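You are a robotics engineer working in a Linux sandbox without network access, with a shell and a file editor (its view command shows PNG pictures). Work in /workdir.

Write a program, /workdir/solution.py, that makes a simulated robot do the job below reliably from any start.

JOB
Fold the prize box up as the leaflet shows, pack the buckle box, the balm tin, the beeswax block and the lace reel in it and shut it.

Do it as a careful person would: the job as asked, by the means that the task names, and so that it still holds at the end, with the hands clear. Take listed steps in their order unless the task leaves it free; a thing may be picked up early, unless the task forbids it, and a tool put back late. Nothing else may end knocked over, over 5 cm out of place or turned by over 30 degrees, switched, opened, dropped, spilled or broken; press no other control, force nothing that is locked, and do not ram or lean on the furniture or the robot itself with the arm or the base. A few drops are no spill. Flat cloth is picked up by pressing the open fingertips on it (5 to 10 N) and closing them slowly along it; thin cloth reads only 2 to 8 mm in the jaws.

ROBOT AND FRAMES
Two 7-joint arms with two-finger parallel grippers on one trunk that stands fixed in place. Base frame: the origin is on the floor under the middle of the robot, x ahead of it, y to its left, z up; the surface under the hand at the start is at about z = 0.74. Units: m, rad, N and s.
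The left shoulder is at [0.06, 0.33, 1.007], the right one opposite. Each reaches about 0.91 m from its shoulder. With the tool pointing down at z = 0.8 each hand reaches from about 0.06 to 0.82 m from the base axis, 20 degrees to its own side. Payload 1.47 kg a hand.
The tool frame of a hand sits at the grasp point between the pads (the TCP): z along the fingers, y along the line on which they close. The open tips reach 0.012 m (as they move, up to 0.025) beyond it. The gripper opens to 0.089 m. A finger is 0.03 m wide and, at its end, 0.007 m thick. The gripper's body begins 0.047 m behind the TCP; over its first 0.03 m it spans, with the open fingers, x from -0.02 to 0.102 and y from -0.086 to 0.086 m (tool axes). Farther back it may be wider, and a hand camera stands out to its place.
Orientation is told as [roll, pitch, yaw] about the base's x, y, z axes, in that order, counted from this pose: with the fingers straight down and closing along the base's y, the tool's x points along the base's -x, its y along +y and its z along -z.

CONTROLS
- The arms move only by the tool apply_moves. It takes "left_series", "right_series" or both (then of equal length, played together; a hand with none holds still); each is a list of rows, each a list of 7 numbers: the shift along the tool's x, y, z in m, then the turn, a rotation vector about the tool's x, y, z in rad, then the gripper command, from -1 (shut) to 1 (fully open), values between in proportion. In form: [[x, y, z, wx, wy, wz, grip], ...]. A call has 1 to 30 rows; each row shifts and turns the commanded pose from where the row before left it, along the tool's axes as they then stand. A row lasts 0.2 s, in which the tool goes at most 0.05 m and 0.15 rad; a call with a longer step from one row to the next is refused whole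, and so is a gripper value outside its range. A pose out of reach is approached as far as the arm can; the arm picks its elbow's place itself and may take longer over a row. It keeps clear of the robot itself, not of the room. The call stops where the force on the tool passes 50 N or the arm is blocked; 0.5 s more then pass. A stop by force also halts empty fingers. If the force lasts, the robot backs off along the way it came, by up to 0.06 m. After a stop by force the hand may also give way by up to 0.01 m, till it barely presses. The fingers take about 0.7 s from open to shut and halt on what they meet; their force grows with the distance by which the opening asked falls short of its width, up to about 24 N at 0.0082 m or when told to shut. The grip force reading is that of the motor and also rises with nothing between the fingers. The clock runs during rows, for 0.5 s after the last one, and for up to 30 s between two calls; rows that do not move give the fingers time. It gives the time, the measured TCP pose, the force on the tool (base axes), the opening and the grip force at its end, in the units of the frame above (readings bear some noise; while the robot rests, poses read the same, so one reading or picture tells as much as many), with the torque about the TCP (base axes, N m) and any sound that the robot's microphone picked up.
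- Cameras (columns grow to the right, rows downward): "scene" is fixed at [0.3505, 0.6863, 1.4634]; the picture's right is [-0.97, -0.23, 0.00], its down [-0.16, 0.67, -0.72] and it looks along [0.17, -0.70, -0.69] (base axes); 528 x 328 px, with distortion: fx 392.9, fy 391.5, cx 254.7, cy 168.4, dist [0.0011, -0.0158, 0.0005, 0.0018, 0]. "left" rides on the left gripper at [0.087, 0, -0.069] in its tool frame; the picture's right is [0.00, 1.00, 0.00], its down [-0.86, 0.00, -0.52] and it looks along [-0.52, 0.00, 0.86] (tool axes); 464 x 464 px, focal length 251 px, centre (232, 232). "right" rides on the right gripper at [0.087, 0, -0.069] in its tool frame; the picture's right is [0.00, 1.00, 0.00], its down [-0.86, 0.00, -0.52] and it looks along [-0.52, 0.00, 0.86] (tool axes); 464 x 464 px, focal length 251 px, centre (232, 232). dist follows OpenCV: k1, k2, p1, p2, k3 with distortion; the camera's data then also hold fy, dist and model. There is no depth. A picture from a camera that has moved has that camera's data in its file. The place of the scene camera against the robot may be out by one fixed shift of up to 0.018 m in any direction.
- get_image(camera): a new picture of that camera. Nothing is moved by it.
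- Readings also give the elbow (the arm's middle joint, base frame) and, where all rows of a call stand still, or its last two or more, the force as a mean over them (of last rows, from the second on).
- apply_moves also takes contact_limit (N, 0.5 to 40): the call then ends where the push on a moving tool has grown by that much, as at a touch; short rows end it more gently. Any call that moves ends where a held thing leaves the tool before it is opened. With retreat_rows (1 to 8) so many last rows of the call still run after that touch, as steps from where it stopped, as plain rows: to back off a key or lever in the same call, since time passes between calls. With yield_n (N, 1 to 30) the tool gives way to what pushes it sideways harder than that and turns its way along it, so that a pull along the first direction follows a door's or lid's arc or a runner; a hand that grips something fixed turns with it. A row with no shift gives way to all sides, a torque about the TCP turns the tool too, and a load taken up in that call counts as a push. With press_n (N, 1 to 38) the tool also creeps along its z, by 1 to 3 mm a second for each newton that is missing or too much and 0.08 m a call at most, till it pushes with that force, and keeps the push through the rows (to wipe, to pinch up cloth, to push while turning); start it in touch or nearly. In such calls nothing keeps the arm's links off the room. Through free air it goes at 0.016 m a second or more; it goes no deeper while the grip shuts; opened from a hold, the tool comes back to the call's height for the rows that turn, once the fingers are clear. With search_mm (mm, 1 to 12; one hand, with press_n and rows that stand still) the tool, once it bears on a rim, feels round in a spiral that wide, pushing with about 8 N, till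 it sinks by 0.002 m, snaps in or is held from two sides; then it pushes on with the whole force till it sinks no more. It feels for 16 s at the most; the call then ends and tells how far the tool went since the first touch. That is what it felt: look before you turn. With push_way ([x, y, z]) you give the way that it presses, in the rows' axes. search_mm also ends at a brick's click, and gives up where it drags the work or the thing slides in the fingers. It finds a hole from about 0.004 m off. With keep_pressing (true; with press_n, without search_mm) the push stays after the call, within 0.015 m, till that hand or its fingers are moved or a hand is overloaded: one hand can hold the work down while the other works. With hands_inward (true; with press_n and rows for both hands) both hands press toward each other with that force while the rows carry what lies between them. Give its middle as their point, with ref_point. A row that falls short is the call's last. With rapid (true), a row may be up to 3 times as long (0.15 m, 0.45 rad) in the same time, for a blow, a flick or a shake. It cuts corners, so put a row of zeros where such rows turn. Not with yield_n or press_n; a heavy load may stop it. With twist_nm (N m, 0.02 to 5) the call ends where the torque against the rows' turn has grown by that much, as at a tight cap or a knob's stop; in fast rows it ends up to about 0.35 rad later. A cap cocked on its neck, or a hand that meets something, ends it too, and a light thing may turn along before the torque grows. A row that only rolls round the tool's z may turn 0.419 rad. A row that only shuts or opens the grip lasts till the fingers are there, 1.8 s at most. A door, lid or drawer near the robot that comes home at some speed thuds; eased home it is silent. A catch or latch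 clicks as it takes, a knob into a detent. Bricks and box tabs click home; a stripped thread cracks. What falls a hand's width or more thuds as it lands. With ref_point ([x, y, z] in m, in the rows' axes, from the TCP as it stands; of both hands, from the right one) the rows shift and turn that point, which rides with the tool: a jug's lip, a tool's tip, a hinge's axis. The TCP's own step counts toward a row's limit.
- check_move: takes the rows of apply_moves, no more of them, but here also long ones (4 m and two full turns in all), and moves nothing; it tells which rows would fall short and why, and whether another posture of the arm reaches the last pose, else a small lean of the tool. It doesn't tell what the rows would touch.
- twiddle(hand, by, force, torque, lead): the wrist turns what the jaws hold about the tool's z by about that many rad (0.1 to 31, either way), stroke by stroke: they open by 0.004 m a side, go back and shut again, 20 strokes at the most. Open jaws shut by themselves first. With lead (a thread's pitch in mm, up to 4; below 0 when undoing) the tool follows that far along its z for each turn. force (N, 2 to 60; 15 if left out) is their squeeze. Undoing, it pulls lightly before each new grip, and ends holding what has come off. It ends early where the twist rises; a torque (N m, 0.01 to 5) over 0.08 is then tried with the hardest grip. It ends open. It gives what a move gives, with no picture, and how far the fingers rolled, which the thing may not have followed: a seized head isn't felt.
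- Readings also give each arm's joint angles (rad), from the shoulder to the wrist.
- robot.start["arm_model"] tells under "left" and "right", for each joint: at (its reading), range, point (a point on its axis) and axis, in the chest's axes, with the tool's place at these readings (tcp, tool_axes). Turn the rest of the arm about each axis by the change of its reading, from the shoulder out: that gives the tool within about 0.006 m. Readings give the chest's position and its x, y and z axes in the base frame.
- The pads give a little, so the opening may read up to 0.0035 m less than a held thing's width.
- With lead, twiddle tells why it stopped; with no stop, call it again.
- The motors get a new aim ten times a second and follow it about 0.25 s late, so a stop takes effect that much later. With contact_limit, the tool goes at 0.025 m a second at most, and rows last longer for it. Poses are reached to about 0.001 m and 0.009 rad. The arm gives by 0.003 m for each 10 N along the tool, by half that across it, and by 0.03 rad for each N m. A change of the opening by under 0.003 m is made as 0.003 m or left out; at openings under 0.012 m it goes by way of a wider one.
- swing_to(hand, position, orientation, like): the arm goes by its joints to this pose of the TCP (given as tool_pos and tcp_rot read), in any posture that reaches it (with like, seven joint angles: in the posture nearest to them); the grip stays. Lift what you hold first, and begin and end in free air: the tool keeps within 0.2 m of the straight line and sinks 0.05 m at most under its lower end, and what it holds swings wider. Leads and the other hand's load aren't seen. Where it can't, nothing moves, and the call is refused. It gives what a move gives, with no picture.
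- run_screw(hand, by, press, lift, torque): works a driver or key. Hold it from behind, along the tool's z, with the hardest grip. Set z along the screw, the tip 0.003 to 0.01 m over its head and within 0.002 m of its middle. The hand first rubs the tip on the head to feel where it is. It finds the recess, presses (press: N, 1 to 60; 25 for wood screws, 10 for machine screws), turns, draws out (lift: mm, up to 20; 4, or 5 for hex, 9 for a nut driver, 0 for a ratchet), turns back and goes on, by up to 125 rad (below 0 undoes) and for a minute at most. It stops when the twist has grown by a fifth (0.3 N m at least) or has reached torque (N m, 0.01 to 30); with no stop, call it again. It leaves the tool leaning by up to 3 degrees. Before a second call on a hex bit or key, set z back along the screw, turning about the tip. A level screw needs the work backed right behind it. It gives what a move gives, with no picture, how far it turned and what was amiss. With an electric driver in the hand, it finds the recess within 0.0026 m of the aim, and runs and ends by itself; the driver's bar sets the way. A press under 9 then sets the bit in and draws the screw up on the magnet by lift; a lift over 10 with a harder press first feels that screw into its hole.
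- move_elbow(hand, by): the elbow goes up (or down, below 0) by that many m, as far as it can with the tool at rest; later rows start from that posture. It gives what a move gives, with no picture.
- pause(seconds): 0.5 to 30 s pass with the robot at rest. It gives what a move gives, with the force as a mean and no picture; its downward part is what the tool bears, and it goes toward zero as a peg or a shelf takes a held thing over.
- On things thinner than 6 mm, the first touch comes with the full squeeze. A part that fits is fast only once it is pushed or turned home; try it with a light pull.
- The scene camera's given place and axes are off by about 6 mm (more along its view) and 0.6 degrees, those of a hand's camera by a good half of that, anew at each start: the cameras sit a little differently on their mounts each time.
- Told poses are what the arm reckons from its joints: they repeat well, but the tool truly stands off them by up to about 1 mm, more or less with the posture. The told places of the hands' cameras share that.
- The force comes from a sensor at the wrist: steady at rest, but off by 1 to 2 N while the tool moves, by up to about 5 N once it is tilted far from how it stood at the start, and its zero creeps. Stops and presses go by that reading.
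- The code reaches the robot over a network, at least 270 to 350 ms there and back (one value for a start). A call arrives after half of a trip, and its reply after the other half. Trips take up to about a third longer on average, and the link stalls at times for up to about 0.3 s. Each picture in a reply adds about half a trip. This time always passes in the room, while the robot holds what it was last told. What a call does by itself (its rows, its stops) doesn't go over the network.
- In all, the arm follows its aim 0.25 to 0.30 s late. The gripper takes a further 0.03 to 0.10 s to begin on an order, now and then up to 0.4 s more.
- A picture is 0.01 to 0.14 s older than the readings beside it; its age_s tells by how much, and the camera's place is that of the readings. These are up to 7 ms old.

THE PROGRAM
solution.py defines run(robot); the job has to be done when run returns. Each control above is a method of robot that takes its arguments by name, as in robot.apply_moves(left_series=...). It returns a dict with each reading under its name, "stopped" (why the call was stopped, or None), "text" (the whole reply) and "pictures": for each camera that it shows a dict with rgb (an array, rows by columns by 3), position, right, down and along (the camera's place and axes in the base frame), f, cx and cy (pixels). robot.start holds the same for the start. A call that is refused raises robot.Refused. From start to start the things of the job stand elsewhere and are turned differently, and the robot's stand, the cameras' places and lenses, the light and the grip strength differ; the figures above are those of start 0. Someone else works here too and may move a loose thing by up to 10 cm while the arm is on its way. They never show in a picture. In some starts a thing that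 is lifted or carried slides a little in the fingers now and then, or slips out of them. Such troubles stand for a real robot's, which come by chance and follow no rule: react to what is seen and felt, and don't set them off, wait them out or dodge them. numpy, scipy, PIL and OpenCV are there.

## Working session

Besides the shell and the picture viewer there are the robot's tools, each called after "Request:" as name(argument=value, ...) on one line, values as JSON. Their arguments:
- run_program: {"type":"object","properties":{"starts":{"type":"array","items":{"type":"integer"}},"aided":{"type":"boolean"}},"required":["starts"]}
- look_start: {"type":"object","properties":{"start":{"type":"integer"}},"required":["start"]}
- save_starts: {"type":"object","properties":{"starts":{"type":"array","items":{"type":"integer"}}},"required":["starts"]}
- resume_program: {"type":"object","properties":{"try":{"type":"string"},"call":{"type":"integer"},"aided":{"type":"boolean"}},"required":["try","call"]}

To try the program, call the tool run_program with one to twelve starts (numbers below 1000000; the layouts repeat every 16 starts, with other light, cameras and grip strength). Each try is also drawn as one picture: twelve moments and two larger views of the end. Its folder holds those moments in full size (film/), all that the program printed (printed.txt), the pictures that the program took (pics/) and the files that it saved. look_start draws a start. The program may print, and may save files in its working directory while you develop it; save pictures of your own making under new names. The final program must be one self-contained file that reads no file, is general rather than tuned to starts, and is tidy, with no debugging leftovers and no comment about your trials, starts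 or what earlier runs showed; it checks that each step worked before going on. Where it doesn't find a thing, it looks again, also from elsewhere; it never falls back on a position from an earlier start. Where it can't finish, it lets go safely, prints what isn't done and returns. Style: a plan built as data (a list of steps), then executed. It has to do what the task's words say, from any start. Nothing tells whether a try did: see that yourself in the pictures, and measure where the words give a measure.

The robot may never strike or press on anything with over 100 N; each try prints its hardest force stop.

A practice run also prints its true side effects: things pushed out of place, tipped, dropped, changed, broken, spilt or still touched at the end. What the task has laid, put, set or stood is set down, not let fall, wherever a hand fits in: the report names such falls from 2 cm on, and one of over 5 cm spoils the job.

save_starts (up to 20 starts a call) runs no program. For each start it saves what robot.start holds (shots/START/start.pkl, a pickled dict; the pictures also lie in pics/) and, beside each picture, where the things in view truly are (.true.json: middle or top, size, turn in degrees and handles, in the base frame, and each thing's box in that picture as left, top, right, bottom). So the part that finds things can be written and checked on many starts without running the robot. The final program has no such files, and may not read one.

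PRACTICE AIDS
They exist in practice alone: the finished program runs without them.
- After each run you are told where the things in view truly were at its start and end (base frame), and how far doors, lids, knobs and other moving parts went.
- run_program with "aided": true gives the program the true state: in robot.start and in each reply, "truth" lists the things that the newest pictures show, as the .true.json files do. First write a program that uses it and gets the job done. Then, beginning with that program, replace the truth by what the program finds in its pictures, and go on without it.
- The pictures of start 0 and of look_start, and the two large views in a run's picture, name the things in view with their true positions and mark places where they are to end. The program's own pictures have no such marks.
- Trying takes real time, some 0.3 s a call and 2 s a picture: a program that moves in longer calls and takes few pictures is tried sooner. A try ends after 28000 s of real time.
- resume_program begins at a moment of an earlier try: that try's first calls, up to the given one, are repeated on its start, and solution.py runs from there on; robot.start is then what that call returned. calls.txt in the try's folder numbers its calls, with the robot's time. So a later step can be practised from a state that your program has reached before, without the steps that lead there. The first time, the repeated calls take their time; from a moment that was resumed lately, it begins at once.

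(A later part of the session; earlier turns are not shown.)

```bash
cd /workdir && sed -n 1,420p src/see.py
```

```text
def strip(x0, x1, y0, y1):
    return [(x0, y0), (x1, y0), (x1, y1), (x0, y1)]


def panels():
    """The flat blank: for each panel its parent, a point of its hinge, the way it points and its outline."""
    found = {
        "base": (None, (0, 0), 0, strip(-91.5, 91.5, -76.5, 76.5)),
        "front wall": ("base", (0, -76.5), 270, strip(-91.5, 91.5, -76.5, -125.5)),
        "wall top": ("front wall", (0, -125.5), 270, strip(-90, 90, -125.5, -132.2)),
        "inner wall": ("wall top", (0, -132.2), 270, [(88.5, -132.2), (86, -179), (-86, -179), (-88.5, -132.2)]),
        "back wall": ("base", (0, 76.5), 90, strip(-91.5, 91.5, 76.5, 126)),
        "lid": ("back wall", (0, 126), 90, strip(-87, 87, 126, 269)),
        "flap": ("lid", (0, 269), 90, [(81, 269), (70, 309), (-70, 309), (-81, 269)])}
    for hand, s in SIGN.items():
        for name, parent, hinge, out, outline in (
                (" side", "base", (91.5, 0), OUT[hand], strip(91.5, 140.5, -73.2, 73.2)),
                (" front ear", hand + " side", (0, -73.2), 270,
                 [(93, -73.2), (139.5, -73.2), (138.5, -113), (128, -132), (94, -132)]),
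                (" back ear", hand + " side", (0, 73.2), 90,
                 [(93, 73.2), (139.5, 73.2), (138.5, 111), (128, 128.5), (94, 128.5)]),
                (" wing", "lid", (87, 0), OUT[hand],
                 [(87, 129), (103, 140), (117, 156), (126, 175), (126, 245.5), (87, 262.5)]),
                (" tab", "inner wall", (0, -179), 270, strip(33, 69, -179, -181.8))):
            found[hand + name] = (parent, (s * hinge[0], hinge[1]), out, [(s * x, y) for x, y in outline])
    return found


PANELS = panels()
# The rolled front shows best by the inner rim of its top; so its model leans in as far as that rim.
LOCKED = {"front wall": 100, "wall top": 80, "inner wall": 90, "left side": 90, "right side": 90,
          "left front ear": 125, "right front ear": 125}


def rim_marks(pitch=5.0):
    """Marks along the rims of all panels: the panel's number, the place and the step to the next mark."""
    marks = []
    for number, (_, _, _, outline) in enumerate(PANELS.values()):
        for a, b in zip(outline, outline[1:] + outline[:1]):
            a, b = vec(*a, 1.5), vec(*b, 1.5)
            n = max(1, round(np.linalg.norm(b - a) / pitch))
            marks += [(number, a + (b - a) * (i + 0.5) / n, (b - a) / n) for i in range(n)]
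    return map(np.array, zip(*marks))


OWNER, MARKS, STEPS = rim_marks()
CUT = np.array([name.endswith(("side", "ear", "wing", "flap")) for name in PANELS])[OWNER]
EAR = np.array([name.endswith("ear") for name in PANELS])[OWNER]


def sample(image, pixels):
    pixels = pixels.astype(np.float32)
    found = cv2.remap(image, pixels.reshape(len(pixels), -1, 2), None, cv2.INTER_LINEAR)
    return found.reshape(pixels.shape[:-1] + image.shape[2:])


def grown(mask, px):
    """The mask grown by so many pixels, or shrunk if that is below zero."""
    disc = cv2.getStructuringElement(cv2.MORPH_ELLIPSE, (2 * abs(px) + 1,) * 2)
    return (cv2.dilate if px > 0 else cv2.erode)(mask.astype(np.uint8), disc) > 0


def unclipped(channel, guess):
    """A colour channel, with the guess in those places where too much light has clipped it."""
    return channel + np.clip((channel - 238) / 14, 0, 1) * np.maximum(guess - channel, 0)


class Camera:
    def __init__(self, position, axes, focal=250.0, centre=(232, 232)):
        self.position, self.axes, self.focal, self.centre = position, axes, focal, vec(*centre)

    def pixels(self, points):
        d = (points - self.position) @ self.axes
        return self.focal * d[..., :2] / np.maximum(d[..., 2:], 20.0) + self.centre

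    def places(self, pixels, z):
        """Where the rays of these pixels meet the plane z above the table."""
        flat = (pixels - self.centre) / self.focal
        rays = np.concatenate([flat, np.ones_like(flat[..., :1])], -1) @ self.axes.T
        return self.position + rays * (TABLE + z - self.position[2]) / np.minimum(rays[..., 2:], -0.05)

    def reseated(self, mount):
        return Camera(self.position + self.axes @ mount[:3], self.axes @ turn(mount[3:]), self.focal, self.centre)


class View:
    """A hand's picture. Its shade is high on wood and lower on card, whatever the wood's grain."""

    def __init__(self, hand, picture, mount):
        self.hand, axes = hand, np.array([picture["right"], picture["down"], picture["along"]], float).T
        self.told = Camera(1000 * vec(*picture["position"]), axes, picture["f"], (picture["cx"], picture["cy"]))
        self.camera = self.told.reseated(mount)
        self.rgb = cv2.GaussianBlur(picture["rgb"].astype(np.float32), (0, 0), 0.7)
        high, highest = np.percentile(self.rgb[:300, :, 0], (92, 99.7))
        if highest - high < 7:          # red piles up at this camera's white level
            self.rgb *= 255 / (highest + 1)
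        red, green, blue = self.rgb.transpose(2, 0, 1)
        green = unclipped(green, 1.45 * blue * (blue < 225))
        red = unclipped(red, 1.25 * green * (blue < 225))
        wood = np.maximum(red + 0.5 * green - 0.85 * blue, 0)
        wood /= np.percentile(wood[:280], 88) + 1
        self.shade = np.log(wood + 0.15)
        bright = self.rgb.max(2)
        clear = ~grown(grown(bright < 0.33 * np.percentile(bright, 90), -3), 8)
        clear[:4] = clear[385:] = clear[:, :4] = clear[:, -4:] = False
        self.clear = clear.astype(np.float32)
        brown = (red - blue > 0.16 * red) & (green > blue) & (red > 0.97 * green)
        self.brown, self.tan = brown.astype(np.float32), (brown & (wood > 0.42)).astype(np.float32)
        groove = cv2.dilate(cv2.morphologyEx(self.shade, cv2.MORPH_BLACKHAT, np.ones((5, 5))), np.ones((3, 3)))
        wide = cv2.dilate(groove, np.ones((3, 3)))
        grain = np.median(np.append(wide[:280][brown[:280]], 0.02))
        self.dark, self.faint = np.clip((groove - 0.09) / 0.05, -1, 1), np.clip((wide / grain - 3) / 1.5, -1, 1)

    def steps(self, pixels, normals, reach):
        """How the shade rises along each normal, at offsets of up to `reach` pixels."""
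        offsets = np.arange(-reach - 1.5, reach + 1.6, 0.5)
        pixels = pixels[:, None] + offsets[:, None] * normals[:, None]
        line, brown = sample(self.shade, pixels), sample(self.brown, pixels)
        return offsets[3:-3], (line[:, 6:] - line[:, :-6]) * (brown[:, :-6] > 0.5)


class Box:
    """The box as it is believed to stand: its frame and the angles of its hinges."""

    def __init__(self, frame, angles=()):
        self.frame, self.angles = frame, {**dict.fromkeys(PANELS, 0.0), **dict(angles)}
        placed = {None: (frame.axes, frame.origin)}
        for name, (parent, hinge, out, _) in PANELS.items():
            (axes, origin), hinge = placed[parent], vec(*hinge, 1.5)
            bent = axes @ turn(way(out - 90) * self.angles[name]) if self.angles[name] else axes
            placed[name] = (bent, origin + (axes - bent) @ hinge)
        self.axes, self.origins = map(np.array, zip(*[placed[name] for name in PANELS]))

    def folded(self, angles):
        return Box(self.frame, {**self.angles, **angles})

    @property
    def top(self):
        return max(self.marks()[:, 2].max() - TABLE, 52.0)

    @property
    def covered(self):
        return self.angles["back wall"] + self.angles["lid"] > 150

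    def marks(self, which=slice(None), offset=0.0):
        owner = OWNER[which]
        return np.einsum("nij,nj->ni", self.axes[owner], MARKS[which] + offset) + self.origins[owner]

    def rims(self, camera):
        """The marks' pixels, the rims' normals there and the pixels from mark to mark."""
        pixels = camera.pixels(self.marks())
        along = camera.pixels(self.marks(offset=STEPS)) - pixels
        length = np.linalg.norm(along, axis=1) + 1e-6
        return pixels, along[:, ::-1] * (1, -1) / length[:, None], length

    def silhouette(self, camera):
        """The marks on the box's outline in a picture: numbers, offsets to the face, pixels, normals, lengths."""
        cover = np.zeros((464, 464), np.uint8)
        for (_, _, _, outline), axes, origin in zip(PANELS.values(), self.axes, self.origins):
            corners = camera.pixels(np.array([(x, y, z) for x, y in outline for z in (0, 3)]) @ axes.T + origin)
            cv2.fillConvexPoly(cover, cv2.convexHull((16 * corners).astype(np.int32)), 1, shift=4)
        pixels, normals, length = self.rims(camera)
        thick = ((camera.pixels(self.marks(offset=1.5 * UP)) - pixels) * normals).sum(1)
        number = np.tile(np.arange(len(pixels)), 2)
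        normals, thick = np.vstack([normals, -normals]), np.hstack([thick, -thick])
        pixels = pixels[number] + abs(thick)[:, None] * normals
        keep = sample(cover, pixels[:, None] + vec(2, 3.5, 5)[:, None] * normals[:, None]).max(1) == 0
        keep &= (abs(pixels - 232).max(1) < 226) & (length[number] > 0.8)
        return number[keep], np.sign(thick[keep])[:, None] * 1.5 * UP, pixels[keep], normals[keep], length[number[keep]]

    def visible(self, view, camera=None):
        """The part of the silhouette that stands against the wood with nothing dark near it."""
        parts = self.silhouette(camera or view.camera)
        pixels, normals = parts[2:4]
        keep = sample(view.clear, pixels) * sample(view.tan, pixels + 6 * normals) > 0.9 if len(pixels) else []
        return [part[keep] for part in parts]

    def support(self, views, slack=1.5):
        """The pixels of outline that the pictures bear out, and those that they should."""
        found = expected = 0.0
        for view in views:
            _, _, pixels, normals, length = self.visible(view)
            if len(pixels):
                found += length @ np.clip((view.steps(pixels, normals, slack)[1].max(1) - 0.04) / 0.06, 0, 1)
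                expected += length.sum()
        return found, expected

    def flutes(self, view):
        """By how many pixels the standing panels' dark cut edges are seen, rather than missed."""
        marks, (pixels, _, length) = self.marks(), self.rims(view.camera)
        rays = marks - view.camera.position
        edge_on = abs((rays * self.axes[OWNER, :, 2]).sum(1)) < 0.7 * np.linalg.norm(rays, axis=1)
        counts = length * edge_on * CUT * (marks[:, 2] > TABLE + 24) * sample(view.clear, pixels)
        return counts @ np.where(EAR, sample(view.faint, pixels), sample(view.dark, pixels))


def fit(box, views, hinges=(), mounts=None, reaches=(10, 7, 4, 3, 2, 2)):
    """Lays the box's outline on the edges in the pictures. Given `mounts`, it corrects these camera seats too."""
    seats, n = list(mounts or ()), 3 + len(hinges)
    start = np.hstack([box.frame.origin[:2], box.frame.yaw, [box.angles[h] for h in hinges], *map((mounts or {}).get, seats)])
    spread = np.hstack([40, 40, 15, [12] * len(hinges), ([3.5] * 3 + [0.35] * 3) * len(seats)])
    usual = start * (np.arange(len(start)) < n)

    def state(p):
        tried = dict(zip(seats, p[n:].reshape(-1, 6)))
        cameras = [view.told.reseated(tried[view.hand]) if view.hand in tried else view.camera for view in views]
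        return Box(Frame(*p[:3]), {**box.angles, **dict(zip(hinges, p[3:]))}), cameras

    p = start.copy()
    for reach in reaches:
        (now, cameras), matches = state(p), []
        for i, (view, camera) in enumerate(zip(views, cameras)):
            number, face, pixels, normals, _ = now.visible(view, camera)
            if len(number):
                offsets, rise = view.steps(pixels, normals, reach)
                best = (np.sqrt(np.maximum(rise, 0)) * np.exp(-0.2 * (offsets / reach) ** 2)).argmax(1)
                trust = np.clip((rise[np.arange(len(best)), best] - 0.04) / 0.08, 0, 1)
                matches.append((i, number, face, pixels + offsets[best, None] * normals, normals, trust))
        if not matches:
            break

        def misses(q):
            there, seen = state(q)
            return np.hstack([((seen[i].pixels(there.marks(number, face)) - edge) * normals).sum(1)
                              for i, number, face, edge, normals, _ in matches])

        miss, step = misses(p), np.zeros(len(p))
        slopes = np.array([(misses(p + d) - miss) / 0.05 for d in 0.05 * np.eye(len(p))]).T
        for scale in (0.6 * reach, 0.3 * reach, 0.25 * reach):
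            weights = np.hstack([m[-1] for m in matches]) / (1 + ((miss + slopes @ step) / scale) ** 2) / 4
            step = -np.linalg.solve((slopes.T * weights) @ slopes + np.diag(spread ** -2),
                                    (slopes.T * weights) @ miss + (p - usual) / spread ** 2)
        p += step
    box, cameras = state(p)
    if mounts:
        mounts.update(zip(seats, p[n:].reshape(-1, 6)))
        for view, camera in zip(views, cameras):
            view.camera = camera
    return box


CELL = 4.0
GRID = np.stack(np.meshgrid(np.arange(100, 1000, CELL), np.arange(-760, 640, CELL), [TABLE], indexing="ij"), -1)[:, :, 0]


def from_above(view, z):
    """The pixels of the grid's cells, and how well the picture shows each."""
    pixels = view.camera.pixels(GRID + z * UP)
    rays = GRID + z * UP - view.camera.position
    steep = (rays[..., 2] / np.linalg.norm(rays, axis=-1)) ** 4
    return pixels, (steep * (rays @ view.camera.axes[:, 2] > 30) * (sample(view.clear, pixels) > 0.99)).astype(np.float32)


def search(box, views):
    """Finds the box anywhere on the table by matching its outline, at every turn, to the edges in the pictures."""
    z = 0.4 * np.percentile(box.marks()[:, 2] - TABLE, 80)
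    field, weight = np.zeros((3, *GRID.shape[:2]), np.float32), 1e-3
    for view in views:
        pixels, shown = from_above(view, z)
        brown = sample(view.brown, pixels)
        rise = np.array(np.gradient(cv2.GaussianBlur(sample(view.shade, pixels), (0, 0), 0.8)))
        field[:2] += shown * grown(brown > 0.5, -2) * rise / np.maximum(np.hypot(*rise), 0.05)
        field[2] += shown * (1 - sample(view.tan, pixels))
        weight = weight + shown
    field = [cv2.GaussianBlur(part / weight, (0, 0), 1.2) for part in field]
    above, model = Camera(vec(0, 60, TABLE + 330), np.diag([1.0, -1.0, -1.0])), Box(Frame(0, 0, 0), box.angles)
    _, _, pixels, normals, length = model.silhouette(above)
    rim, normals = above.places(pixels, z)[:, :2] - (0, 60), normals * (1, -1) * length[:, None]
    inside = 0.9 * (model.marks()[:, :2] - (0, 60))
    found = []
    for yaw in range(-300, 60, 4):
        axes, score = turn(UP * yaw)[:2, :2], 0
        for part, places, worth in zip(field, (rim, rim, inside), (*axes @ normals.T, -1.0)):
            kernel = np.zeros((161, 161), np.float32)
            np.add.at(kernel, tuple(np.rint(places @ axes.T / CELL).astype(int).clip(-80, 80).T + 80), worth)
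            score = score + cv2.filter2D(part, -1, kernel, borderType=cv2.BORDER_CONSTANT)
        found.append((score.max(), *GRID[np.unravel_index(score.argmax(), score.shape)][:2] - axes @ (0, 60), yaw))
    peaks = [now for i, now in enumerate(found) if now >= max(found[i - 1], found[(i + 1) % len(found)])]
    fits = [fit(Box(Frame(*pose), box.angles), views) for _, *pose in sorted(peaks)[-4:]]
    return max(fits, key=lambda fitted: merit(fitted, views, 3))


def merit(box, views, slack=1.5):
    found, expected = box.support(views, slack)
    return found - 0.5 * expected + (0 if box.covered else 0.5 * sum(map(box.flutes, views)))


def locate(box, views, states, loose):
    """Fits the box's place, picks the likeliest of the states and refines it along with the loose hinges."""
    box = fit(box, views, reaches=(10, 7, 4))
    for choices in states:
        box = max([box] + [box.folded(angles) for angles in choices], key=lambda tried: merit(tried, views, 2))
    return fit(box, views, loose, reaches=(5, 4, 3, 2, 2))


def borne_out(box, views):
    found, expected = box.support(views, 2)
    return found > max(0.55 * expected, 180)


class Ground:
    """The table as the survey shows it: where its near edge runs and how much room there is at each place."""

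    def __init__(self, views):
        votes = 0
        for view in views:
            pixels, shown = from_above(view, 0)
            red, green, blue = sample(view.rgb, pixels).transpose(2, 0, 1)
            wood = (sample(view.tan, pixels) > 0.5) & (red - blue > 0.21 * red)
            votes = votes + shown * np.array([wood, ~wood & (green > 238), np.ones_like(wood)])
        wood, white, seen = votes
        free, middle = wood + white > 0.5 * seen, abs(GRID[0, :, 1] + 100) < 400
        share = free[:, middle].sum(1) / np.maximum((seen > 0)[:, middle].sum(1), 50)
        self.edge = GRID[np.argmax(share > 0.6), 0, 0]
        beyond = GRID[..., 0] - self.edge       # near the edge the dark floor makes pictures too bright: white is glare
        blocked = grown(grown(~free & (beyond > 25) | (wood < 0.5 * seen) & (beyond > 340), -2), 2)
        blocked = binary_fill_holes(grown(grown(blocked, 8), -8))
        _, labels, stats, _ = cv2.connectedComponentsWithStats(blocked.astype(np.uint8))
        blocked &= stats[labels, cv2.CC_STAT_AREA] > 100        # smaller spots are knots in the wood
        self.map = CELL * (distance_transform_edt(~blocked) - distance_transform_edt(blocked))

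    def room(self, places):
        cells = np.clip(np.rint((places - GRID[0, 0, :2]) / CELL).astype(int), 0, np.array(self.map.shape) - 1)
        return self.map[cells[..., 0], cells[..., 1]]


Sighting = namedtuple("Sighting", "miss place yaw")
ODD = 50        # a sighting that misses by so much has the thing's colour, but not the shape in which it lies flat


class Thing:
    """A thing to pack: its length and width, its spot in the box, and scores that are about 1 on its faces."""

    HEIGHT = 20.0
    RAYS = np.array([way(a)[:2] for a in range(0, 360, 15)])

    def __init__(self, name, size, spot, *colours):
        self.name, self.size, self.spot, self.colours = name, vec(*size), vec(*spot), colours
        self.round = size[0] == size[1]
        self.extents = np.array([self.extent(yaw) for yaw in range(180)])

    def extent(self, yaw, rays=RAYS):
        """How far it reaches from its middle along each ray."""
        if self.round:
            return np.full(len(rays), self.size[0] / 2)
        return abs(rays @ turn(UP * yaw)[:2, :2]) @ self.size / 2

    def distance(self, offsets, yaw):
        """How far these offsets from the middle of its foot lie beside it, or else over its middle."""
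        return np.maximum((offsets[..., :2] @ self.RAYS.T - self.extent(yaw)).max(-1), offsets[..., 2] - self.HEIGHT / 2)

    def body(self, yaw):
        """Points all over it, from its middle."""
        points = self.RAYS if self.round else np.array(list(product(np.linspace(-1, 1, 5), repeat=2)))
        return (points * self.size / 2) @ turn(UP * yaw)[:, :2].T

    def match(self, pixels, camera, level):
        """The place and yaw at which its outline best meets that of these pixels."""
        z = level(camera.places(pixels.mean(0), 25))
        rim = camera.places(pixels, z + self.HEIGHT)[:, :2]
        seen, foot = (rim @ self.RAYS.T).max(0), self.RAYS @ camera.position[:2]
        shrink = 1 - self.HEIGHT / (camera.position[2] - TABLE - z)
        middles = np.tile(rim.mean(0), (len(self.extents), 1))
        for _ in range(4):
            top = middles @ self.RAYS.T + self.extents
            miss = seen - np.maximum(top, foot + shrink * (top - foot))
            middles += 2 * miss @ self.RAYS / len(self.RAYS)
        miss = np.hypot(miss.std(1), (miss.mean(1) + 2) / 2)       # round corners make things look a little small
        return Sighting(miss.min(), vec(*middles[miss.argmin()], TABLE + z), float(miss.argmin()))

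    def patches(self, score, thresholds, camera, level):
        """For the patches over these thresholds that have its shape: the sighting, the score and its contrast."""
        for least in thresholds:
            mask = grown(grown(score > least, 1), -1).astype(np.uint8)
            for patch in cv2.findContours(mask, cv2.RETR_LIST, cv2.CHAIN_APPROX_SIMPLE)[0]:
                hull = cv2.convexHull(patch)
                if cv2.contourArea(hull) < 150 or cv2.contourArea(patch, oriented=True) > 0:
                    continue
                seen = self.match(hull[:, 0].astype(float), camera, level)
                if seen.miss < 4:
                    inside = cv2.fillConvexPoly(np.zeros_like(mask), hull, 1) > 0
                    high = np.percentile(score[inside], 70)
                    yield seen, high, high - np.median(score[grown(inside, 6) & ~grown(inside, 2)])

    def find(self, view, level, face=0):
        """The patch of its colour that best has its shape, or None. `level` tells how high things lie at a place."""
        pure = self.colours[face](*view.rgb.transpose(2, 0, 1) + 4)
        best = best_of(seen._replace(miss=seen.miss + 8 * max(0, 0.85 - high) + 8 * max(0, 0.55 - contrast))
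                       for seen, high, contrast in self.patches(pure, (0.45, 0.65, 0.85), view.camera, level))
        if best and best.miss < 4:
            return best
        vivid = pure * (pure > 0.42) * view.rgb[..., 1]         # glare pales a colour, but leaves this as it is
        vivid /= max(cv2.erode(cv2.GaussianBlur(vivid, (0, 0), 1.5), np.ones((7, 7))).max(), 40)
        return best_of(seen._replace(miss=seen.miss + 4)
                       for seen, high, contrast in self.patches(vivid, (0.74, 0.82, 0.9), view.camera, level)
                       if high > 0.96 and contrast > 0.2)

    def blots(self, view):
        """The patches of its colour that have about its size, whatever their shape; the yaw is their long way."""
        pure = self.colours[0](*view.rgb.transpose(2, 0, 1) + 4)
        pure[view.rgb.max(2) < 60] = 0
        for least in np.maximum((0.3, 0.7), np.percentile(pure[:280], 90) + 0.25):
            count, labels = cv2.connectedComponents(grown(pure > least, 12).astype(np.uint8))
            for blot in ((pure > least) & (labels == label) for label in range(1, count)):
                places = view.camera.places(np.argwhere(blot)[:, ::-1], 35)[:, :2]
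                middle, (length, width), yaw = cv2.minAreaRect(places.astype(np.float32))
                vivid = (pure * view.rgb[..., 1])[blot].mean()
                if blot.sum() > 50 and 32 < max(length, width) < 95 and vivid > 35:
                    yield Sighting(ODD + 100 / vivid, vec(*middle, TABLE), yaw + 90 * (width > length))


def best_of(sightings):
    return min(filter(None, sightings), key=lambda seen: seen.miss, default=None)


def bare_metal(red, green, blue):
    """Scores the tin's underside; thin lines of that colour are only seams between other colours."""
    return cv2.morphologyEx(np.minimum(4 * blue / red - 2.4, 21 - 20 * green / red), cv2.MORPH_OPEN, np.ones((5, 5)))
```

```bash
cd /workdir && sed -n 420,600p src/see.py && cat src/route.py && cat src/job.py && cat src/dev.py
```

```text
    return cv2.morphologyEx(np.minimum(4 * blue / red - 2.4, 21 - 20 * green / red), cv2.MORPH_OPEN, np.ones((5, 5)))


THINGS = [Thing("buckle box", (66, 46), (-35, -26), lambda r, g, b: np.minimum(b - r, 2 * (b - g)) / b / 0.48),
          Thing("balm tin", (52, 52), (-42, 32), lambda r, g, b: np.minimum(r - 2 * g + b, r - b) / r / 0.4, bare_metal),
          Thing("beeswax block", (60, 36), (38, 30), lambda r, g, b: (np.minimum(r, g) - b) / g / 0.53),
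          Thing("lace reel", (48, 48), (44, -25), lambda r, g, b: (g - np.maximum(r, 0.97 * b)) / g / 0.22)]


def overhead(place, heading, height=330, lean=13):
    """The pose that has the hand's camera that high over the place."""
    return Frame(*place[:2], 0).pose(UP * height, heading, -lean * way(heading), by=(87, 0, -69 - TIP))


class Eyes:
    """Takes the pictures and keeps what they have shown of the table, the box and the things."""

    def __init__(self, arms):
        self.arms, self.mounts = arms, {hand: np.zeros(6) for hand in HANDS}
        self.box, self.ground, self.things, self.loose = Box(Frame(0, 0, 0)), None, {}, []
        self.shifts, self.calibrated = cycle((0, 90, -70)), False
        self.handled, self.fell = {}, set()     # where the hand last had each thing, and which of them slipped away
        self.empty = []                         # where a finger felt for one in vain

    def view(self, hand):
        return View(hand, self.arms.robot.get_image(camera=hand)["pictures"][hand], self.mounts[hand])

    def go(self, **goals):
        z, goals = self.box.top + 25, {hand: within_reach(hand, goal) for hand, goal in goals.items()}
        self.arms.move({hand: self.arms.travel(hand, goal, z) + at(40, goal) for hand, goal in goals.items()})
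        for hand, goal in goals.items():
            self.arms.unwind(hand, goal)
            self.arms.tare(hand)

    def aside(self, hand):
        """A pose beside the box, out of the other hand's way."""
        x, y, _ = self.box.frame.origin
        return Pose((np.clip(x, 330, 480), max(np.clip(y, -400, 110) - 310 * SIGN[hand], -520), TABLE + 200),
                    np.clip(self.arms.pose[hand].heading, *{"left": (330, 450), "right": (-90, 90)}[hand]))

    def over_box(self, hand, heading, spot=(0, 60), lean=13):
        frame = self.box.frame
        place = np.clip(frame.point((*spot, 0))[:2], (300, -400), (620, 100))
        self.go(**{hand: overhead(place, heading + np.clip(frame.yaw, -190, -70), lean=lean),
                   OTHER[hand]: self.aside(OTHER[hand])})
        return self.view(hand)

    def survey(self):
        """Looks the whole table over, each time from other places."""
        views, shift = [], next(self.shifts)
        for x, lean in ((330, 0), (580, -12)):
            self.go(**{hand: Pose((x, y + shift, TABLE + 320), 180, (lean, 0, 0)) for hand, y in zip(HANDS, (210, -260))})
            views += [self.view(hand) for hand in HANDS]
        self.ground = self.ground or Ground(views)
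        self.box = search(self.box, views)
        for thing in THINGS:
            self.things[thing] = self.spot(thing, views)
        found, expected = self.box.support(views, 4)
        if found < max(0.5 * expected, 280):
            raise Trouble("the box is not to be seen")
        if not self.calibrated:         # a first guess at how the cameras sit
            self.box = fit(self.box, views, mounts=self.mounts)

    def calibrate(self):
        """Finds how the cameras sit on the hands, from views of the flat box from opposite sides."""
        views = [self.over_box(*how) for how in (("left", 360), ("right", 0), ("right", 180))]
        mounts = dict(self.mounts)
        box = fit(self.box, views, mounts=mounts, reaches=(12, 10, 7, 4, 3, 2, 2))
        if not borne_out(box, views):
            raise Trouble("the pictures of the box disagree")
        self.box, self.mounts, self.calibrated = box, mounts, True

    def look(self, states=()):
        """Measures the box, and what lies in it, from above; looks farther afield where it isn't found."""
        for attempt in range(4):
            views, before = [self.over_box("right", 180)], self.box
            if states:
                views.append(self.over_box("right", 180, (-110, 110), 0))
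            box = locate(before, views, states, self.loose)
            if not borne_out(box, views):
                box = max(box, locate(search(box, views), views, states, self.loose), key=lambda b: merit(b, views))
            self.looked(box, views)
            if borne_out(box, views):
                self.box = box
                if np.linalg.norm(box.frame.origin - before.frame.origin) < 40:
                    seen = {thing: self.spot(thing, views[:1]) for thing in THINGS}
                    self.things.update({thing: now for thing, now in seen.items()
                                        if now and (self.in_tray(now.place) or thing in self.fell)})
                    return
            elif attempt < 3:
                self.survey()
        raise Trouble("the box is not to be made out")

    def lid_angle(self):
        """How far the nearly shut lid has come over, by a slanting look from behind."""
        self.go(right=self.box.frame.pose((0, 220, 240), 360, (-10, 32, 0), by=(87, 0, -69 - TIP)))
        box = self.box.folded({"back wall": 88, "lid": 90})
        box = locate(box, [self.view("right")], [[{"lid": lid} for lid in range(60, 90, 2)]], ())
        self.looked(box, [])
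        return 88 + box.angles["lid"]

    def looked(self, box, views):
        pass

    def in_tray(self, place, margin=0):
        return np.all(abs(self.box.frame.local(place)[..., :2]) < vec(90, 75) + margin)

    def level(self, place):
        """How high a thing lies there: on the box's floor, on the board or on the table."""
        return 3 if self.in_tray(place) else 12 if self.ground.room(place[:2]) < 0 else 0

    def spot(self, thing, views, height=None):
        """The best sighting of the thing, if it lies that high; once it has been handled, it may lie any way up."""
        level = self.level if height is None else lambda place: height
        seen = best_of(thing.find(view, level) for view in views)
        if seen or thing not in self.handled:
            return seen
        others = [thing.find(view, level, face) for view in views for face in range(1, len(thing.colours))]
        others += [blot for view in views for blot in thing.blots(view)
                   if all(np.linalg.norm(blot.place - place) > 25 for place in self.empty)]
        return best_of(seen for seen in others if seen and np.linalg.norm(seen.place - self.handled[thing]) < 280)

    def seek(self, thing):
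        """Looks straight down on the thing with the left hand's camera, and gives that picture."""
        for _ in range(4):
            if not self.things[thing]:
                self.survey()
            before, self.things[thing] = self.things[thing], None
            if before:
                self.go(left=overhead(before.place, outward("left", before.place), 260), right=self.aside("right"))
                view = self.view("left")
                self.things[thing] = seen = self.spot(thing, [view])
                if seen and np.linalg.norm(seen.place - before.place) < 30:
                    return view
        raise Trouble("the " + thing.name + " is not to be seen")

    def pinpoint(self, thing, views):
        """The sighting from above, at the height at which a slanting picture agrees with it; or None."""
        agreed = []
        for height in (None, *(range(0, 61, 6) if thing in self.handled else (0, 12))):
            above, aslant = (self.spot(thing, [view], height) for view in views)
            if above and aslant and max(above.miss, aslant.miss) < ODD:
                agreed.append(above._replace(miss=np.linalg.norm(above.place - aslant.place) + 3 * (height is not None)))
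        return best_of(seen for seen in agreed if seen.miss < 9)

    def from_walls(self, places, inside=True):
        """How far these places are from the tray's walls and its open lid, on that side of them or above."""
        local = self.box.frame.local(places)
        flat = local[..., :2]
        beside = ((89, 69) - abs(flat - (0, 2))).min(-1) if inside else (abs(flat - (0, 82)) - (94, 161)).max(-1)
        return np.where(local[..., 2] > 45, np.maximum(beside, 9), beside)

    def from_others(self, places, thing):
        """How far these places are from the other things."""
        gaps = [other.distance(places - seen.place, seen.yaw) for other, seen in self.things.items()
                if seen and other is not thing]
        return np.min([np.full(places.shape[:-1], 99.0), *gaps], 0)

    def packed(self, thing):
        """Whether the thing has been set down in its own quarter of the tray, and not on another one."""
        seen, frame = self.things[thing], self.box.frame
        if not seen or seen.miss > ODD or thing in self.fell:
            return False
        body = seen.place + thing.body(seen.yaw)
        return (np.all(abs(frame.local(body)[:, :2] - thing.spot) < thing.size / 2 + 13)
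                and self.from_others(body, thing).min() > -5)


def placed(places, points):
    """Where points of the box's frame lie on the table, for many places (x, y, yaw) of the box at once."""
    (x, y), c, s = np.transpose(points), cos(places[..., 2:]), sin(places[..., 2:])
    return np.stack([places[..., :1] + c * x - s * y, places[..., 1:2] + s * x + c * y], -1)


def stretch(hand, wrists):
    return np.linalg.norm(wrists - SHOULDER[hand], axis=-1).max(-1) - REACH


class Station:
    """How the box has to stand for some steps: its yaw, the room around it and where the wrists must get."""

    def __init__(self, yaws, area, wrists, overhang=None, then=None):
        self.yaws, self.wrists, self.overhang, self.then = yaws, wrists, overhang, then
        rim = np.vstack([np.linspace(a, b, 10, endpoint=False) for a, b in zip(area, area[1:] + area[:1])])
        self.area = np.vstack([rim, 0.5 * rim[::5]])

    def wants(self, ground, places):
        """By how many mm each need is missed at these places."""
        low, _, high = self.yaws
        wants = [-ground.room(placed(places, self.area)).min(-1),
                 ground.edge + 20 - placed(places, PANELS["base"][3])[..., 0].min(-1),
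                 4 * np.maximum(low - places[..., 2], places[..., 2] - high)]
        for hand, points in self.wrists.items():
            wrists = placed(places, points)
            wants += [stretch(hand, wrists), NEAREST - np.linalg.norm(wrists - SHOULDER[hand], axis=-1).min(-1),
                      135 - wrists[..., 0].min(-1)]
        if self.overhang:
            wants.append(placed(places, [self.overhang])[..., 0, 0] - ground.edge)
        return np.array(wants)

    def cost(self, ground, places):
        """Low where all needs are met with some to spare, and if possible those of the next station too."""
        cost = (np.maximum(self.wants(ground, places) + 20, 0) ** 2).sum(0) / 20 + 0.4 * abs(places[:, 2] - self.yaws[1])
        return cost + (0.1 * self.then.cost(ground, places) if self.then else 0)

    def goal(self, ground, frame):
        """The best place for the box, or None if it stands well enough."""
        low, _, high = self.yaws
        places = np.stack(np.meshgrid(np.arange(280, 600, 6.0), np.arange(-400, 120, 8.0), range(low, high, 4)), -1)
        places = places.reshape(-1, 3)
        best = places[(self.cost(ground, places) + 0.05 * np.linalg.norm(places[:, :2] - frame.origin[:2], axis=1)).argmin()]
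        return None if self.wants(ground, frame.place).max() < max(0, self.wants(ground, best).max() + 8) else best


def route(ground, box, goal):
    """Places on the way to the goal, bowed so that the box keeps clear of things and stays on the table."""
    start, outline = box.frame.place, box.frame.local(box.marks())[::4, :2]
    s = np.linspace(0, 1, 25)[:, None]
    bows = np.array([(x, y, share * (goal - start)[2]) for x in range(-60, 61, 20) for y in range(-160, 41, 20)
                     for share in (-0.25, 0, 0.25)])
    ways = start + s * (goal - start) + 4 * s * (1 - s) * bows[:, None]
    wants = [20 - ground.room(placed(ways, outline)).min(-1), ground.edge + 90 - ways[..., 0],
             stretch("left", placed(ways, [(0, -73)]))]
    return ways[((np.maximum(wants, 0) ** 2).sum(0).mean(1) + 0.2 * np.linalg.norm(bows, axis=1)).argmin()]


def paced(places):
    """The same way in even steps, one for each row."""
    steps = abs(np.diff(places, axis=0))
    gone = np.hstack([0, np.cumsum(np.hypot(*steps[:, :2].T) + 3.3 * steps[:, 2] + 1e-6)])
    marks = np.linspace(0, gone[-1], int(gone[-1] / 15) + 2)[1:]
    return np.transpose([np.interp(marks, gone, column) for column in places.T])


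AT_EDGE = Station((-126, -90, -70), [(-100, -190), (100, -190), (155, 0), (135, 260), (80, 315), (-80, 315), (-135, 260), (-155, 0)],
                  {"left": [(-165, 0), (-60, 128), (-75, 30)], "right": [(165, 0), (0, -213), (34, -205)]}, overhang=(0, -158))
FRONT_NEAR = Station((-126, -90, -70), [(-165, -140), (0, -190), (165, -140), (165, 140), (135, 260), (80, 315), (-80, 315),
                                        (-135, 260), (-165, 140)],
                     {"left": [(-58, 55), (-60, -105), (-60, 110), (-125, 112)],
                      "right": [(141, -81), (125, -112), (95, -125), (60, -105), (125, 112)]}, then=AT_EDGE)
LID_FAR = Station((-118, -90, -70), [(-110, -100), (110, -100), (180, 190), (140, 320), (-140, 320), (-180, 190)],
                  {"left": [(-114, 205), (-150, 212), (0, -73)], "right": [(114, 205), (150, 212)]})
LID_RIGHT = Station((-200, -180, -156), [(-110, -125), (110, -125), (140, 250), (40, 370), (-40, 370), (-140, 250)],
                    {"left": [(0, -190), (-45, 35), (76, 90)], "right": [(0, 470), (0, -73), (120, 60), (-110, 300)]})


EARS = 55       # an ear turned this far is pushed the rest of the way by its wall
Step = namedtuple("Step", "name station act done states")


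def fold_step(name, station, act, wanted, tried=range(0, 126, 5)):
    """A step that is done when the panels rest within the wanted angles."""
    return Step(name, station, act, lambda eyes: all(low <= eyes.box.angles[panel] <= high
                                                     for panel, (low, high) in wanted.items()),
                [[{panel: angle} for angle in tried] for panel in wanted])


def pack_step(things):
    """A step that packs the last of these things, and is done when the others still lie in their spots too."""
    return Step("pack the " + things[-1].name, LID_RIGHT, lambda hands: hands.pack(things),
                lambda eyes: all(map(eyes.packed, things)), [])


PLAN = [
    *[fold_step(f"fold up the {h} side", FRONT_NEAR, lambda hands, h=h: hands.raise_side(h), {h + " side": (84, 110)})
      for h in HANDS],
    *[fold_step(f"turn in the {h} ears", FRONT_NEAR, lambda hands, h=h: hands.turn_ears(h),
                {h + " front ear": (EARS, 110), h + " back ear": (EARS, 110)}, range(-30, 91, 6)) for h in HANDS],
    Step("roll the front over and lock its tabs", AT_EDGE, Hands.lock_front,
         lambda eyes: eyes.box.angles["inner wall"] == 90 and eyes.arms.clicks > 0,
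         [[LOCKED] + [{"front wall": wall, "wall top": top, "inner wall": inner, "left front ear": 86, "right front ear": 86}
                      for wall in range(0, 73, 8) for top, inner in ((0, 0), (25, 0), (57, 35))]]),
    fold_step("raise the back wall", LID_RIGHT, Hands.raise_back, {"back wall": (18, 90)}, range(0, 70, 3)),
    fold_step("lay the lid back", LID_RIGHT, Hands.lay_back, {"back wall": (-5, 13)}, range(0, 50, 3)),
    *[fold_step(f"fold up the {h} wing", LID_FAR, lambda hands, h=h: hands.raise_wing(h), {h + " wing": (88, 115)})
      for h in ("right", "left")],
    fold_step("fold up the flap", LID_RIGHT, Hands.raise_flap, {"flap": (58, 100)}),
    fold_step("raise the lid", LID_RIGHT, Hands.raise_back, {"back wall": (18, 90)}, range(0, 70, 3)),
    *[pack_step(THINGS[:i + 1]) for i in range(len(THINGS))],
    Step("shut the lid", LID_RIGHT, Hands.shut,
         lambda eyes: eyes.box.covered and eyes.lid_angle() > 173,
         [[{"back wall": wall, "lid": lid} for wall in range(0, 91, 10) for lid in range(0, 91, 10)]]),
]


class Job:
    def __init__(self, robot):
        self.arms = Arms(robot)
        self.eyes = Eyes(self.arms)
        self.hands = Hands(self.arms, self.eyes)

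    def bring(self, station):
        """Slides the box to where the step can be done."""
        eyes = self.eyes
        for _ in range(8):
            goal = station.goal(eyes.ground, eyes.box.frame)
            if goal is None:
                return
            self.hands.slide(route(eyes.ground, eyes.box, goal))
            eyes.look()
        raise Trouble("the box does not come to its place")

    def do(self, step):
        """Tries the step till the pictures show it done."""
        eyes, begun, troubled = self.eyes, False, False
        for _ in range(8):
            try:
                if not eyes.calibrated:
                    eyes.survey()
                elif troubled:
                    eyes.look(step.states if begun else ())
                    if begun and step.done(eyes):
                        return True
                self.bring(step.station)
                if not eyes.calibrated:
                    eyes.calibrate()
                begun, troubled = True, False
                step.act(self.hands)
                eyes.look(step.states)
                if step.done(eyes):
                    return True
                print(step.name + ": not done yet")
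            except (Trouble, self.arms.robot.Refused) as trouble:
                print(f"{step.name}: {trouble}")
                self.hands.withdraw()
                troubled = True
        return False


def run(robot):
    job = Job(robot)
    for i, step in enumerate(PLAN):
        if not job.do(step):
            print("Not done:", "; ".join(left.name for left in PLAN[i:]))
            return


import pickle, zlib, base64, inspect, time
np.set_printoptions(suppress=True,linewidth=200,precision=1)
SH={'right side':'RS','left side':'LS','right front ear':'RFE','left front ear':'LFE','right back ear':'RBE','left back ear':'LBE','front wall':'FW','wall top':'WT','inner wall':'IW','back wall':'BW','lid':'LID','flap':'FL','right wing':'RW','left wing':'LW'}
TN={k:'prize box '+{'flap':'lid flap','right wing':'right lid wing','left wing':'left lid wing'}.get(k,k) for k in SH}
DBG={'job':None,'T':{},'ang':{},'looks':[],'step':'','pics':[],'n':0,'log':open('moves.txt','w')}
KEEP=True; JOINTS=False; GUIDE=False; RESUME=None; UNTIL=99
def _truth(reply):
    for t in reply.get('truth') or []: DBG['T'][t['name']]=t
def _true_box():
    T=DBG['T']
    if 'prize box' not in T: return None
    t=T['prize box']; return Box(Frame(1000*t['centre'][0],1000*t['centre'][1],wrap(t['yaw'],-130)),{k:T[v]['now'] for k,v in TN.items() if v in T})
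def _state():
    b=_true_box(); o=''
    if b is None: return o
    F=DBG['job'].eyes.box.frame; c=F.local(b.frame.origin); o+=f" box({c[0]:.0f},{c[1]:.0f}) {wrap(b.frame.yaw-F.yaw):.0f}/{DBG['T']['prize box'].get('tilt')}"
    for k,v in SH.items():
        if abs(b.angles[k]-DBG['ang'].get(k,0))>=1.5: o+=f" {v}={b.angles[k]:.0f}"; DBG['ang'][k]=b.angles[k]
    return o
def _log(o): DBG['log'].write(o+'\n'); DBG['log'].flush()
def _note(self,part):
    DBG.setdefault('poses',[]).extend((DBG['step'],h,DBG['job'].eyes.box.frame.place,p.tip,p.axes,p.heading) for h in part if part[h] for p in part[h])
    _truth(self.reply); F=DBG['job'].eyes.box.frame
    fr=[f for f in inspect.stack(0)[1:6] if f.function not in('move','_pause','_move')][0]
    o=f"{DBG['n']} {fr.function} t={self.reply['clock']}"
    for h in HANDS:
        f=self.force(h)@F.axes; m=self.measured(h); c=self.pose[h]
        if h in part:
            t=F.local(m.tip); o+=f" {h[0].upper()}({t[0]:.0f},{t[1]:.0f},{t[2]:.0f}) e{np.linalg.norm(m.tip-c.tip):.0f}"
            if JOINTS or abs(self.reply[h+'_joint angles'][0])>2.2: o+=' q'+','.join(f'{v:.0f}' for v in np.degrees(self.reply[h+'_joint angles']))
            if c.grip>-1 or self.width(h)>1: o+=f" w{self.width(h):.0f}"
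        if np.linalg.norm(f)>1.4: o+=f" {h[0]}F({f[0]:.0f},{f[1]:.0f},{f[2]:.0f})"
    notes=' | '.join(l for l in self.reply['text'].split('\n') if not l.startswith(('left_','right_','clock','chest','left joints','right joints','stops so far','force stops so far')))
    notes=notes.replace("the force on the tool changed by as much as was asked; the commanded pose now lies on the row's line, as far along as the tool got",'touch')
    _log(o+_state()+' '+notes[:260])
    if notes and not notes.endswith('touch') and 'click' not in notes: print('   !',fr.function,self.reply['clock'],notes[:200])
Arms.note=_note
_p0=Arms.pause
def _pause(self,seconds): _p0(self,seconds); self.note({})
Arms.pause=_pause
Hands.felt=lambda self,*a:_log('    felt '+' '.join(f'{v:.1f}' if v is not None else 'None' for v in a))
class _Robot:
    def __init__(self,r): self.r=r; self.start=r.start; self.Refused=r.Refused
    def __getattr__(self,k):
        def call(**a):
            out=getattr(self.r,k)(**a); DBG['n']+=1; _truth(out)
            if k=='get_image':
                p=dict(out['pictures'][a['camera']]); p['rgb']=cv2.imencode('.png',p['rgb'])[1]
                e=DBG['job'].eyes
                DBG['pics'].append(dict(hand=a['camera'],picture=p,mount=e.mounts.get(a['camera']),step=DBG['step'],n=DBG['n'],T=dict(DBG['T']),place=e.box.frame.place,angles=dict(e.box.angles),loose=list(e.loose),by=[f.function for f in inspect.stack(0)[1:6]]))
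            return out
        return call
def _looked(self,box,views):
    t=_true_box(); s=box.support(views,2); o=f"  look {DBG['n']} t={self.arms.reply['clock']:.0f} {box.frame.place.round()} s={s[0]/max(s[1],1):.2f}/{s[1]:.0f}"
    locked=t is not None and t.angles['inner wall']>80 and box.angles['inner wall']==90
    keys=[k for k in SH if not(locked and k in LOCKED)]
    if t is not None:
        c=t.frame.local(box.frame.origin); o+=f" err({c[0]:.1f},{c[1]:.1f},{box.frame.yaw-t.frame.yaw:.1f})"
    for k in keys:
        if (t is not None and abs(t.angles[k]-box.angles[k])>6) or abs(box.angles[k]-DBG.setdefault('shown',{}).get(k,0))>3:
            o+=f" {SH[k]}={box.angles[k]:.0f}"+(f"/{t.angles[k]:.0f}" if t is not None else ''); DBG['shown'][k]=box.angles[k]
    bad=t is not None and (np.hypot(*c[:2])>6 or abs(box.frame.yaw-t.frame.yaw)>2 or any(abs(t.angles[k]-box.angles[k])>(10 if k in self.loose and 'ear' not in k and k!='flap' else 40) for k in keys))
    if GUIDE and bad:
        box.__init__(t.frame,{**t.angles,**(LOCKED if locked else {})}); o+=' GUIDED'
    if bad and views: print(o)
    _log(o)
Eyes.looked=_looked
def _save(job,i):
    e=job.eyes
    S=dict(i=i,pose={h:(p.tip,p.heading,p.lean,p.grip) for h,p in job.arms.pose.items()},zero=job.arms.zero,mounts=e.mounts,place=e.box.frame.place,angles=e.box.angles,loose=e.loose,bent=dict(job.hands.bent),curled=job.hands.curled,clicks=job.arms.clicks,cal=e.calibrated,n=DBG['n'],
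           things={t.name:tuple(s) if s else None for t,s in e.things.items()},ground=e.ground and (e.ground.edge,e.ground.map.clip(-120,120).astype(np.int8)))
    open('states.txt','a').write(f"{i} {DBG['n']} "+base64.b64encode(zlib.compress(pickle.dumps(S))).decode()+'\n')
def _load(job):
    S=pickle.loads(zlib.decompress(base64.b64decode(RESUME))); e=job.eyes
    job.arms.pose={h:Pose(*p) for h,p in S['pose'].items()} if KEEP else job.arms.pose; job.arms.zero=S['zero']; e.mounts=S['mounts']; e.box=Box(Frame(*S["place"]),{**S["angles"],**(LOCKED if S["angles"]["inner wall"]==90 else {})}); e.loose=S['loose']; job.hands.bent=S["bent"]; job.hands.curled=S.get("curled",False); job.arms.clicks=S.get('clicks',0); e.calibrated=S['cal']; DBG['n']=S['n']
    e.things={t:S['things'][t.name] and Sighting(*S['things'][t.name]) for t in THINGS}
    e.ground=Ground.__new__(Ground); e.ground.edge,e.ground.map=S['ground'][0],S['ground'][1].astype(float)
    return S['i']
DROPS=0; _m0=Arms.move; _dropped=[]
def _move(self,paths,laden=False,**o):
    if DROPS and laden and not o and DBG['step'].startswith('pack') and _dropped.count(DBG['step'])<DROPS and inspect.stack(0)[1].function=='pack':
        _dropped.append(DBG['step']); poses=self.sample(paths)['left']; rng=np.random.default_rng(int(abs(poses[0].tip[0])*1000))
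        top=[i for i,p in enumerate(poses) if p.tip[2]>TABLE+75]; k=max(1,int(rng.choice(top[-4:] if rng.random()<.6 else top))-1); g=min(1.0,grip_for(self.width('left')+16))
        _m0(self,{'left':at(1e3,*poses[:k],*[p.but(grip=g) for p in poses[k:min(k+3,top[-1]+1)]],poses[min(k+2,top[-1])].but(grip=g))},laden=True)
        raise Trouble('test drop')
    return _m0(self,paths,laden,**o)
Arms.move=_move
_pk0=Hands.pick
def _pick(self,thing):
    t=DBG['T'].get(thing.name)
    if t: _log(f"    true {thing.name} {self.frame.local(1000*np.array(t['centre'])).round()} tilt {t['tilt']} yaw {wrap(t['yaw']-self.frame.yaw):.0f}")
    return _pk0(self,thing)
Hands.pick=_pick
_i0=Job.__init__; _do0=Job.do; _run0=run
def _init(self,robot):
    _i0(self,robot); DBG['job']=self; DBG['first']=_load(self) if RESUME else 0
def _do(self,step):
    i=[s is step for s in PLAN].index(True)
    if i<DBG['first']: return True
    _save(self,i)
    if i>UNTIL: raise StopIteration
    DBG['step']=step.name; o=f"[{i}] {step.name} (call {DBG['n']})"; _log(o+''.join(' q'+','.join(f'{v:.0f}' for v in np.degrees(self.arms.reply[h+'_joint angles'])) for h in HANDS))
    return _do0(self,step)
Job.__init__=_init; Job.do=_do
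def run(robot):
    _truth(robot.start)
    try: _run0(_Robot(robot))
    except StopIteration: pass
    finally: pickle.dump(DBG['pics'],open('pics.pkl','wb')); pickle.dump(DBG.get('poses'),open('poses.pkl','wb'))
```

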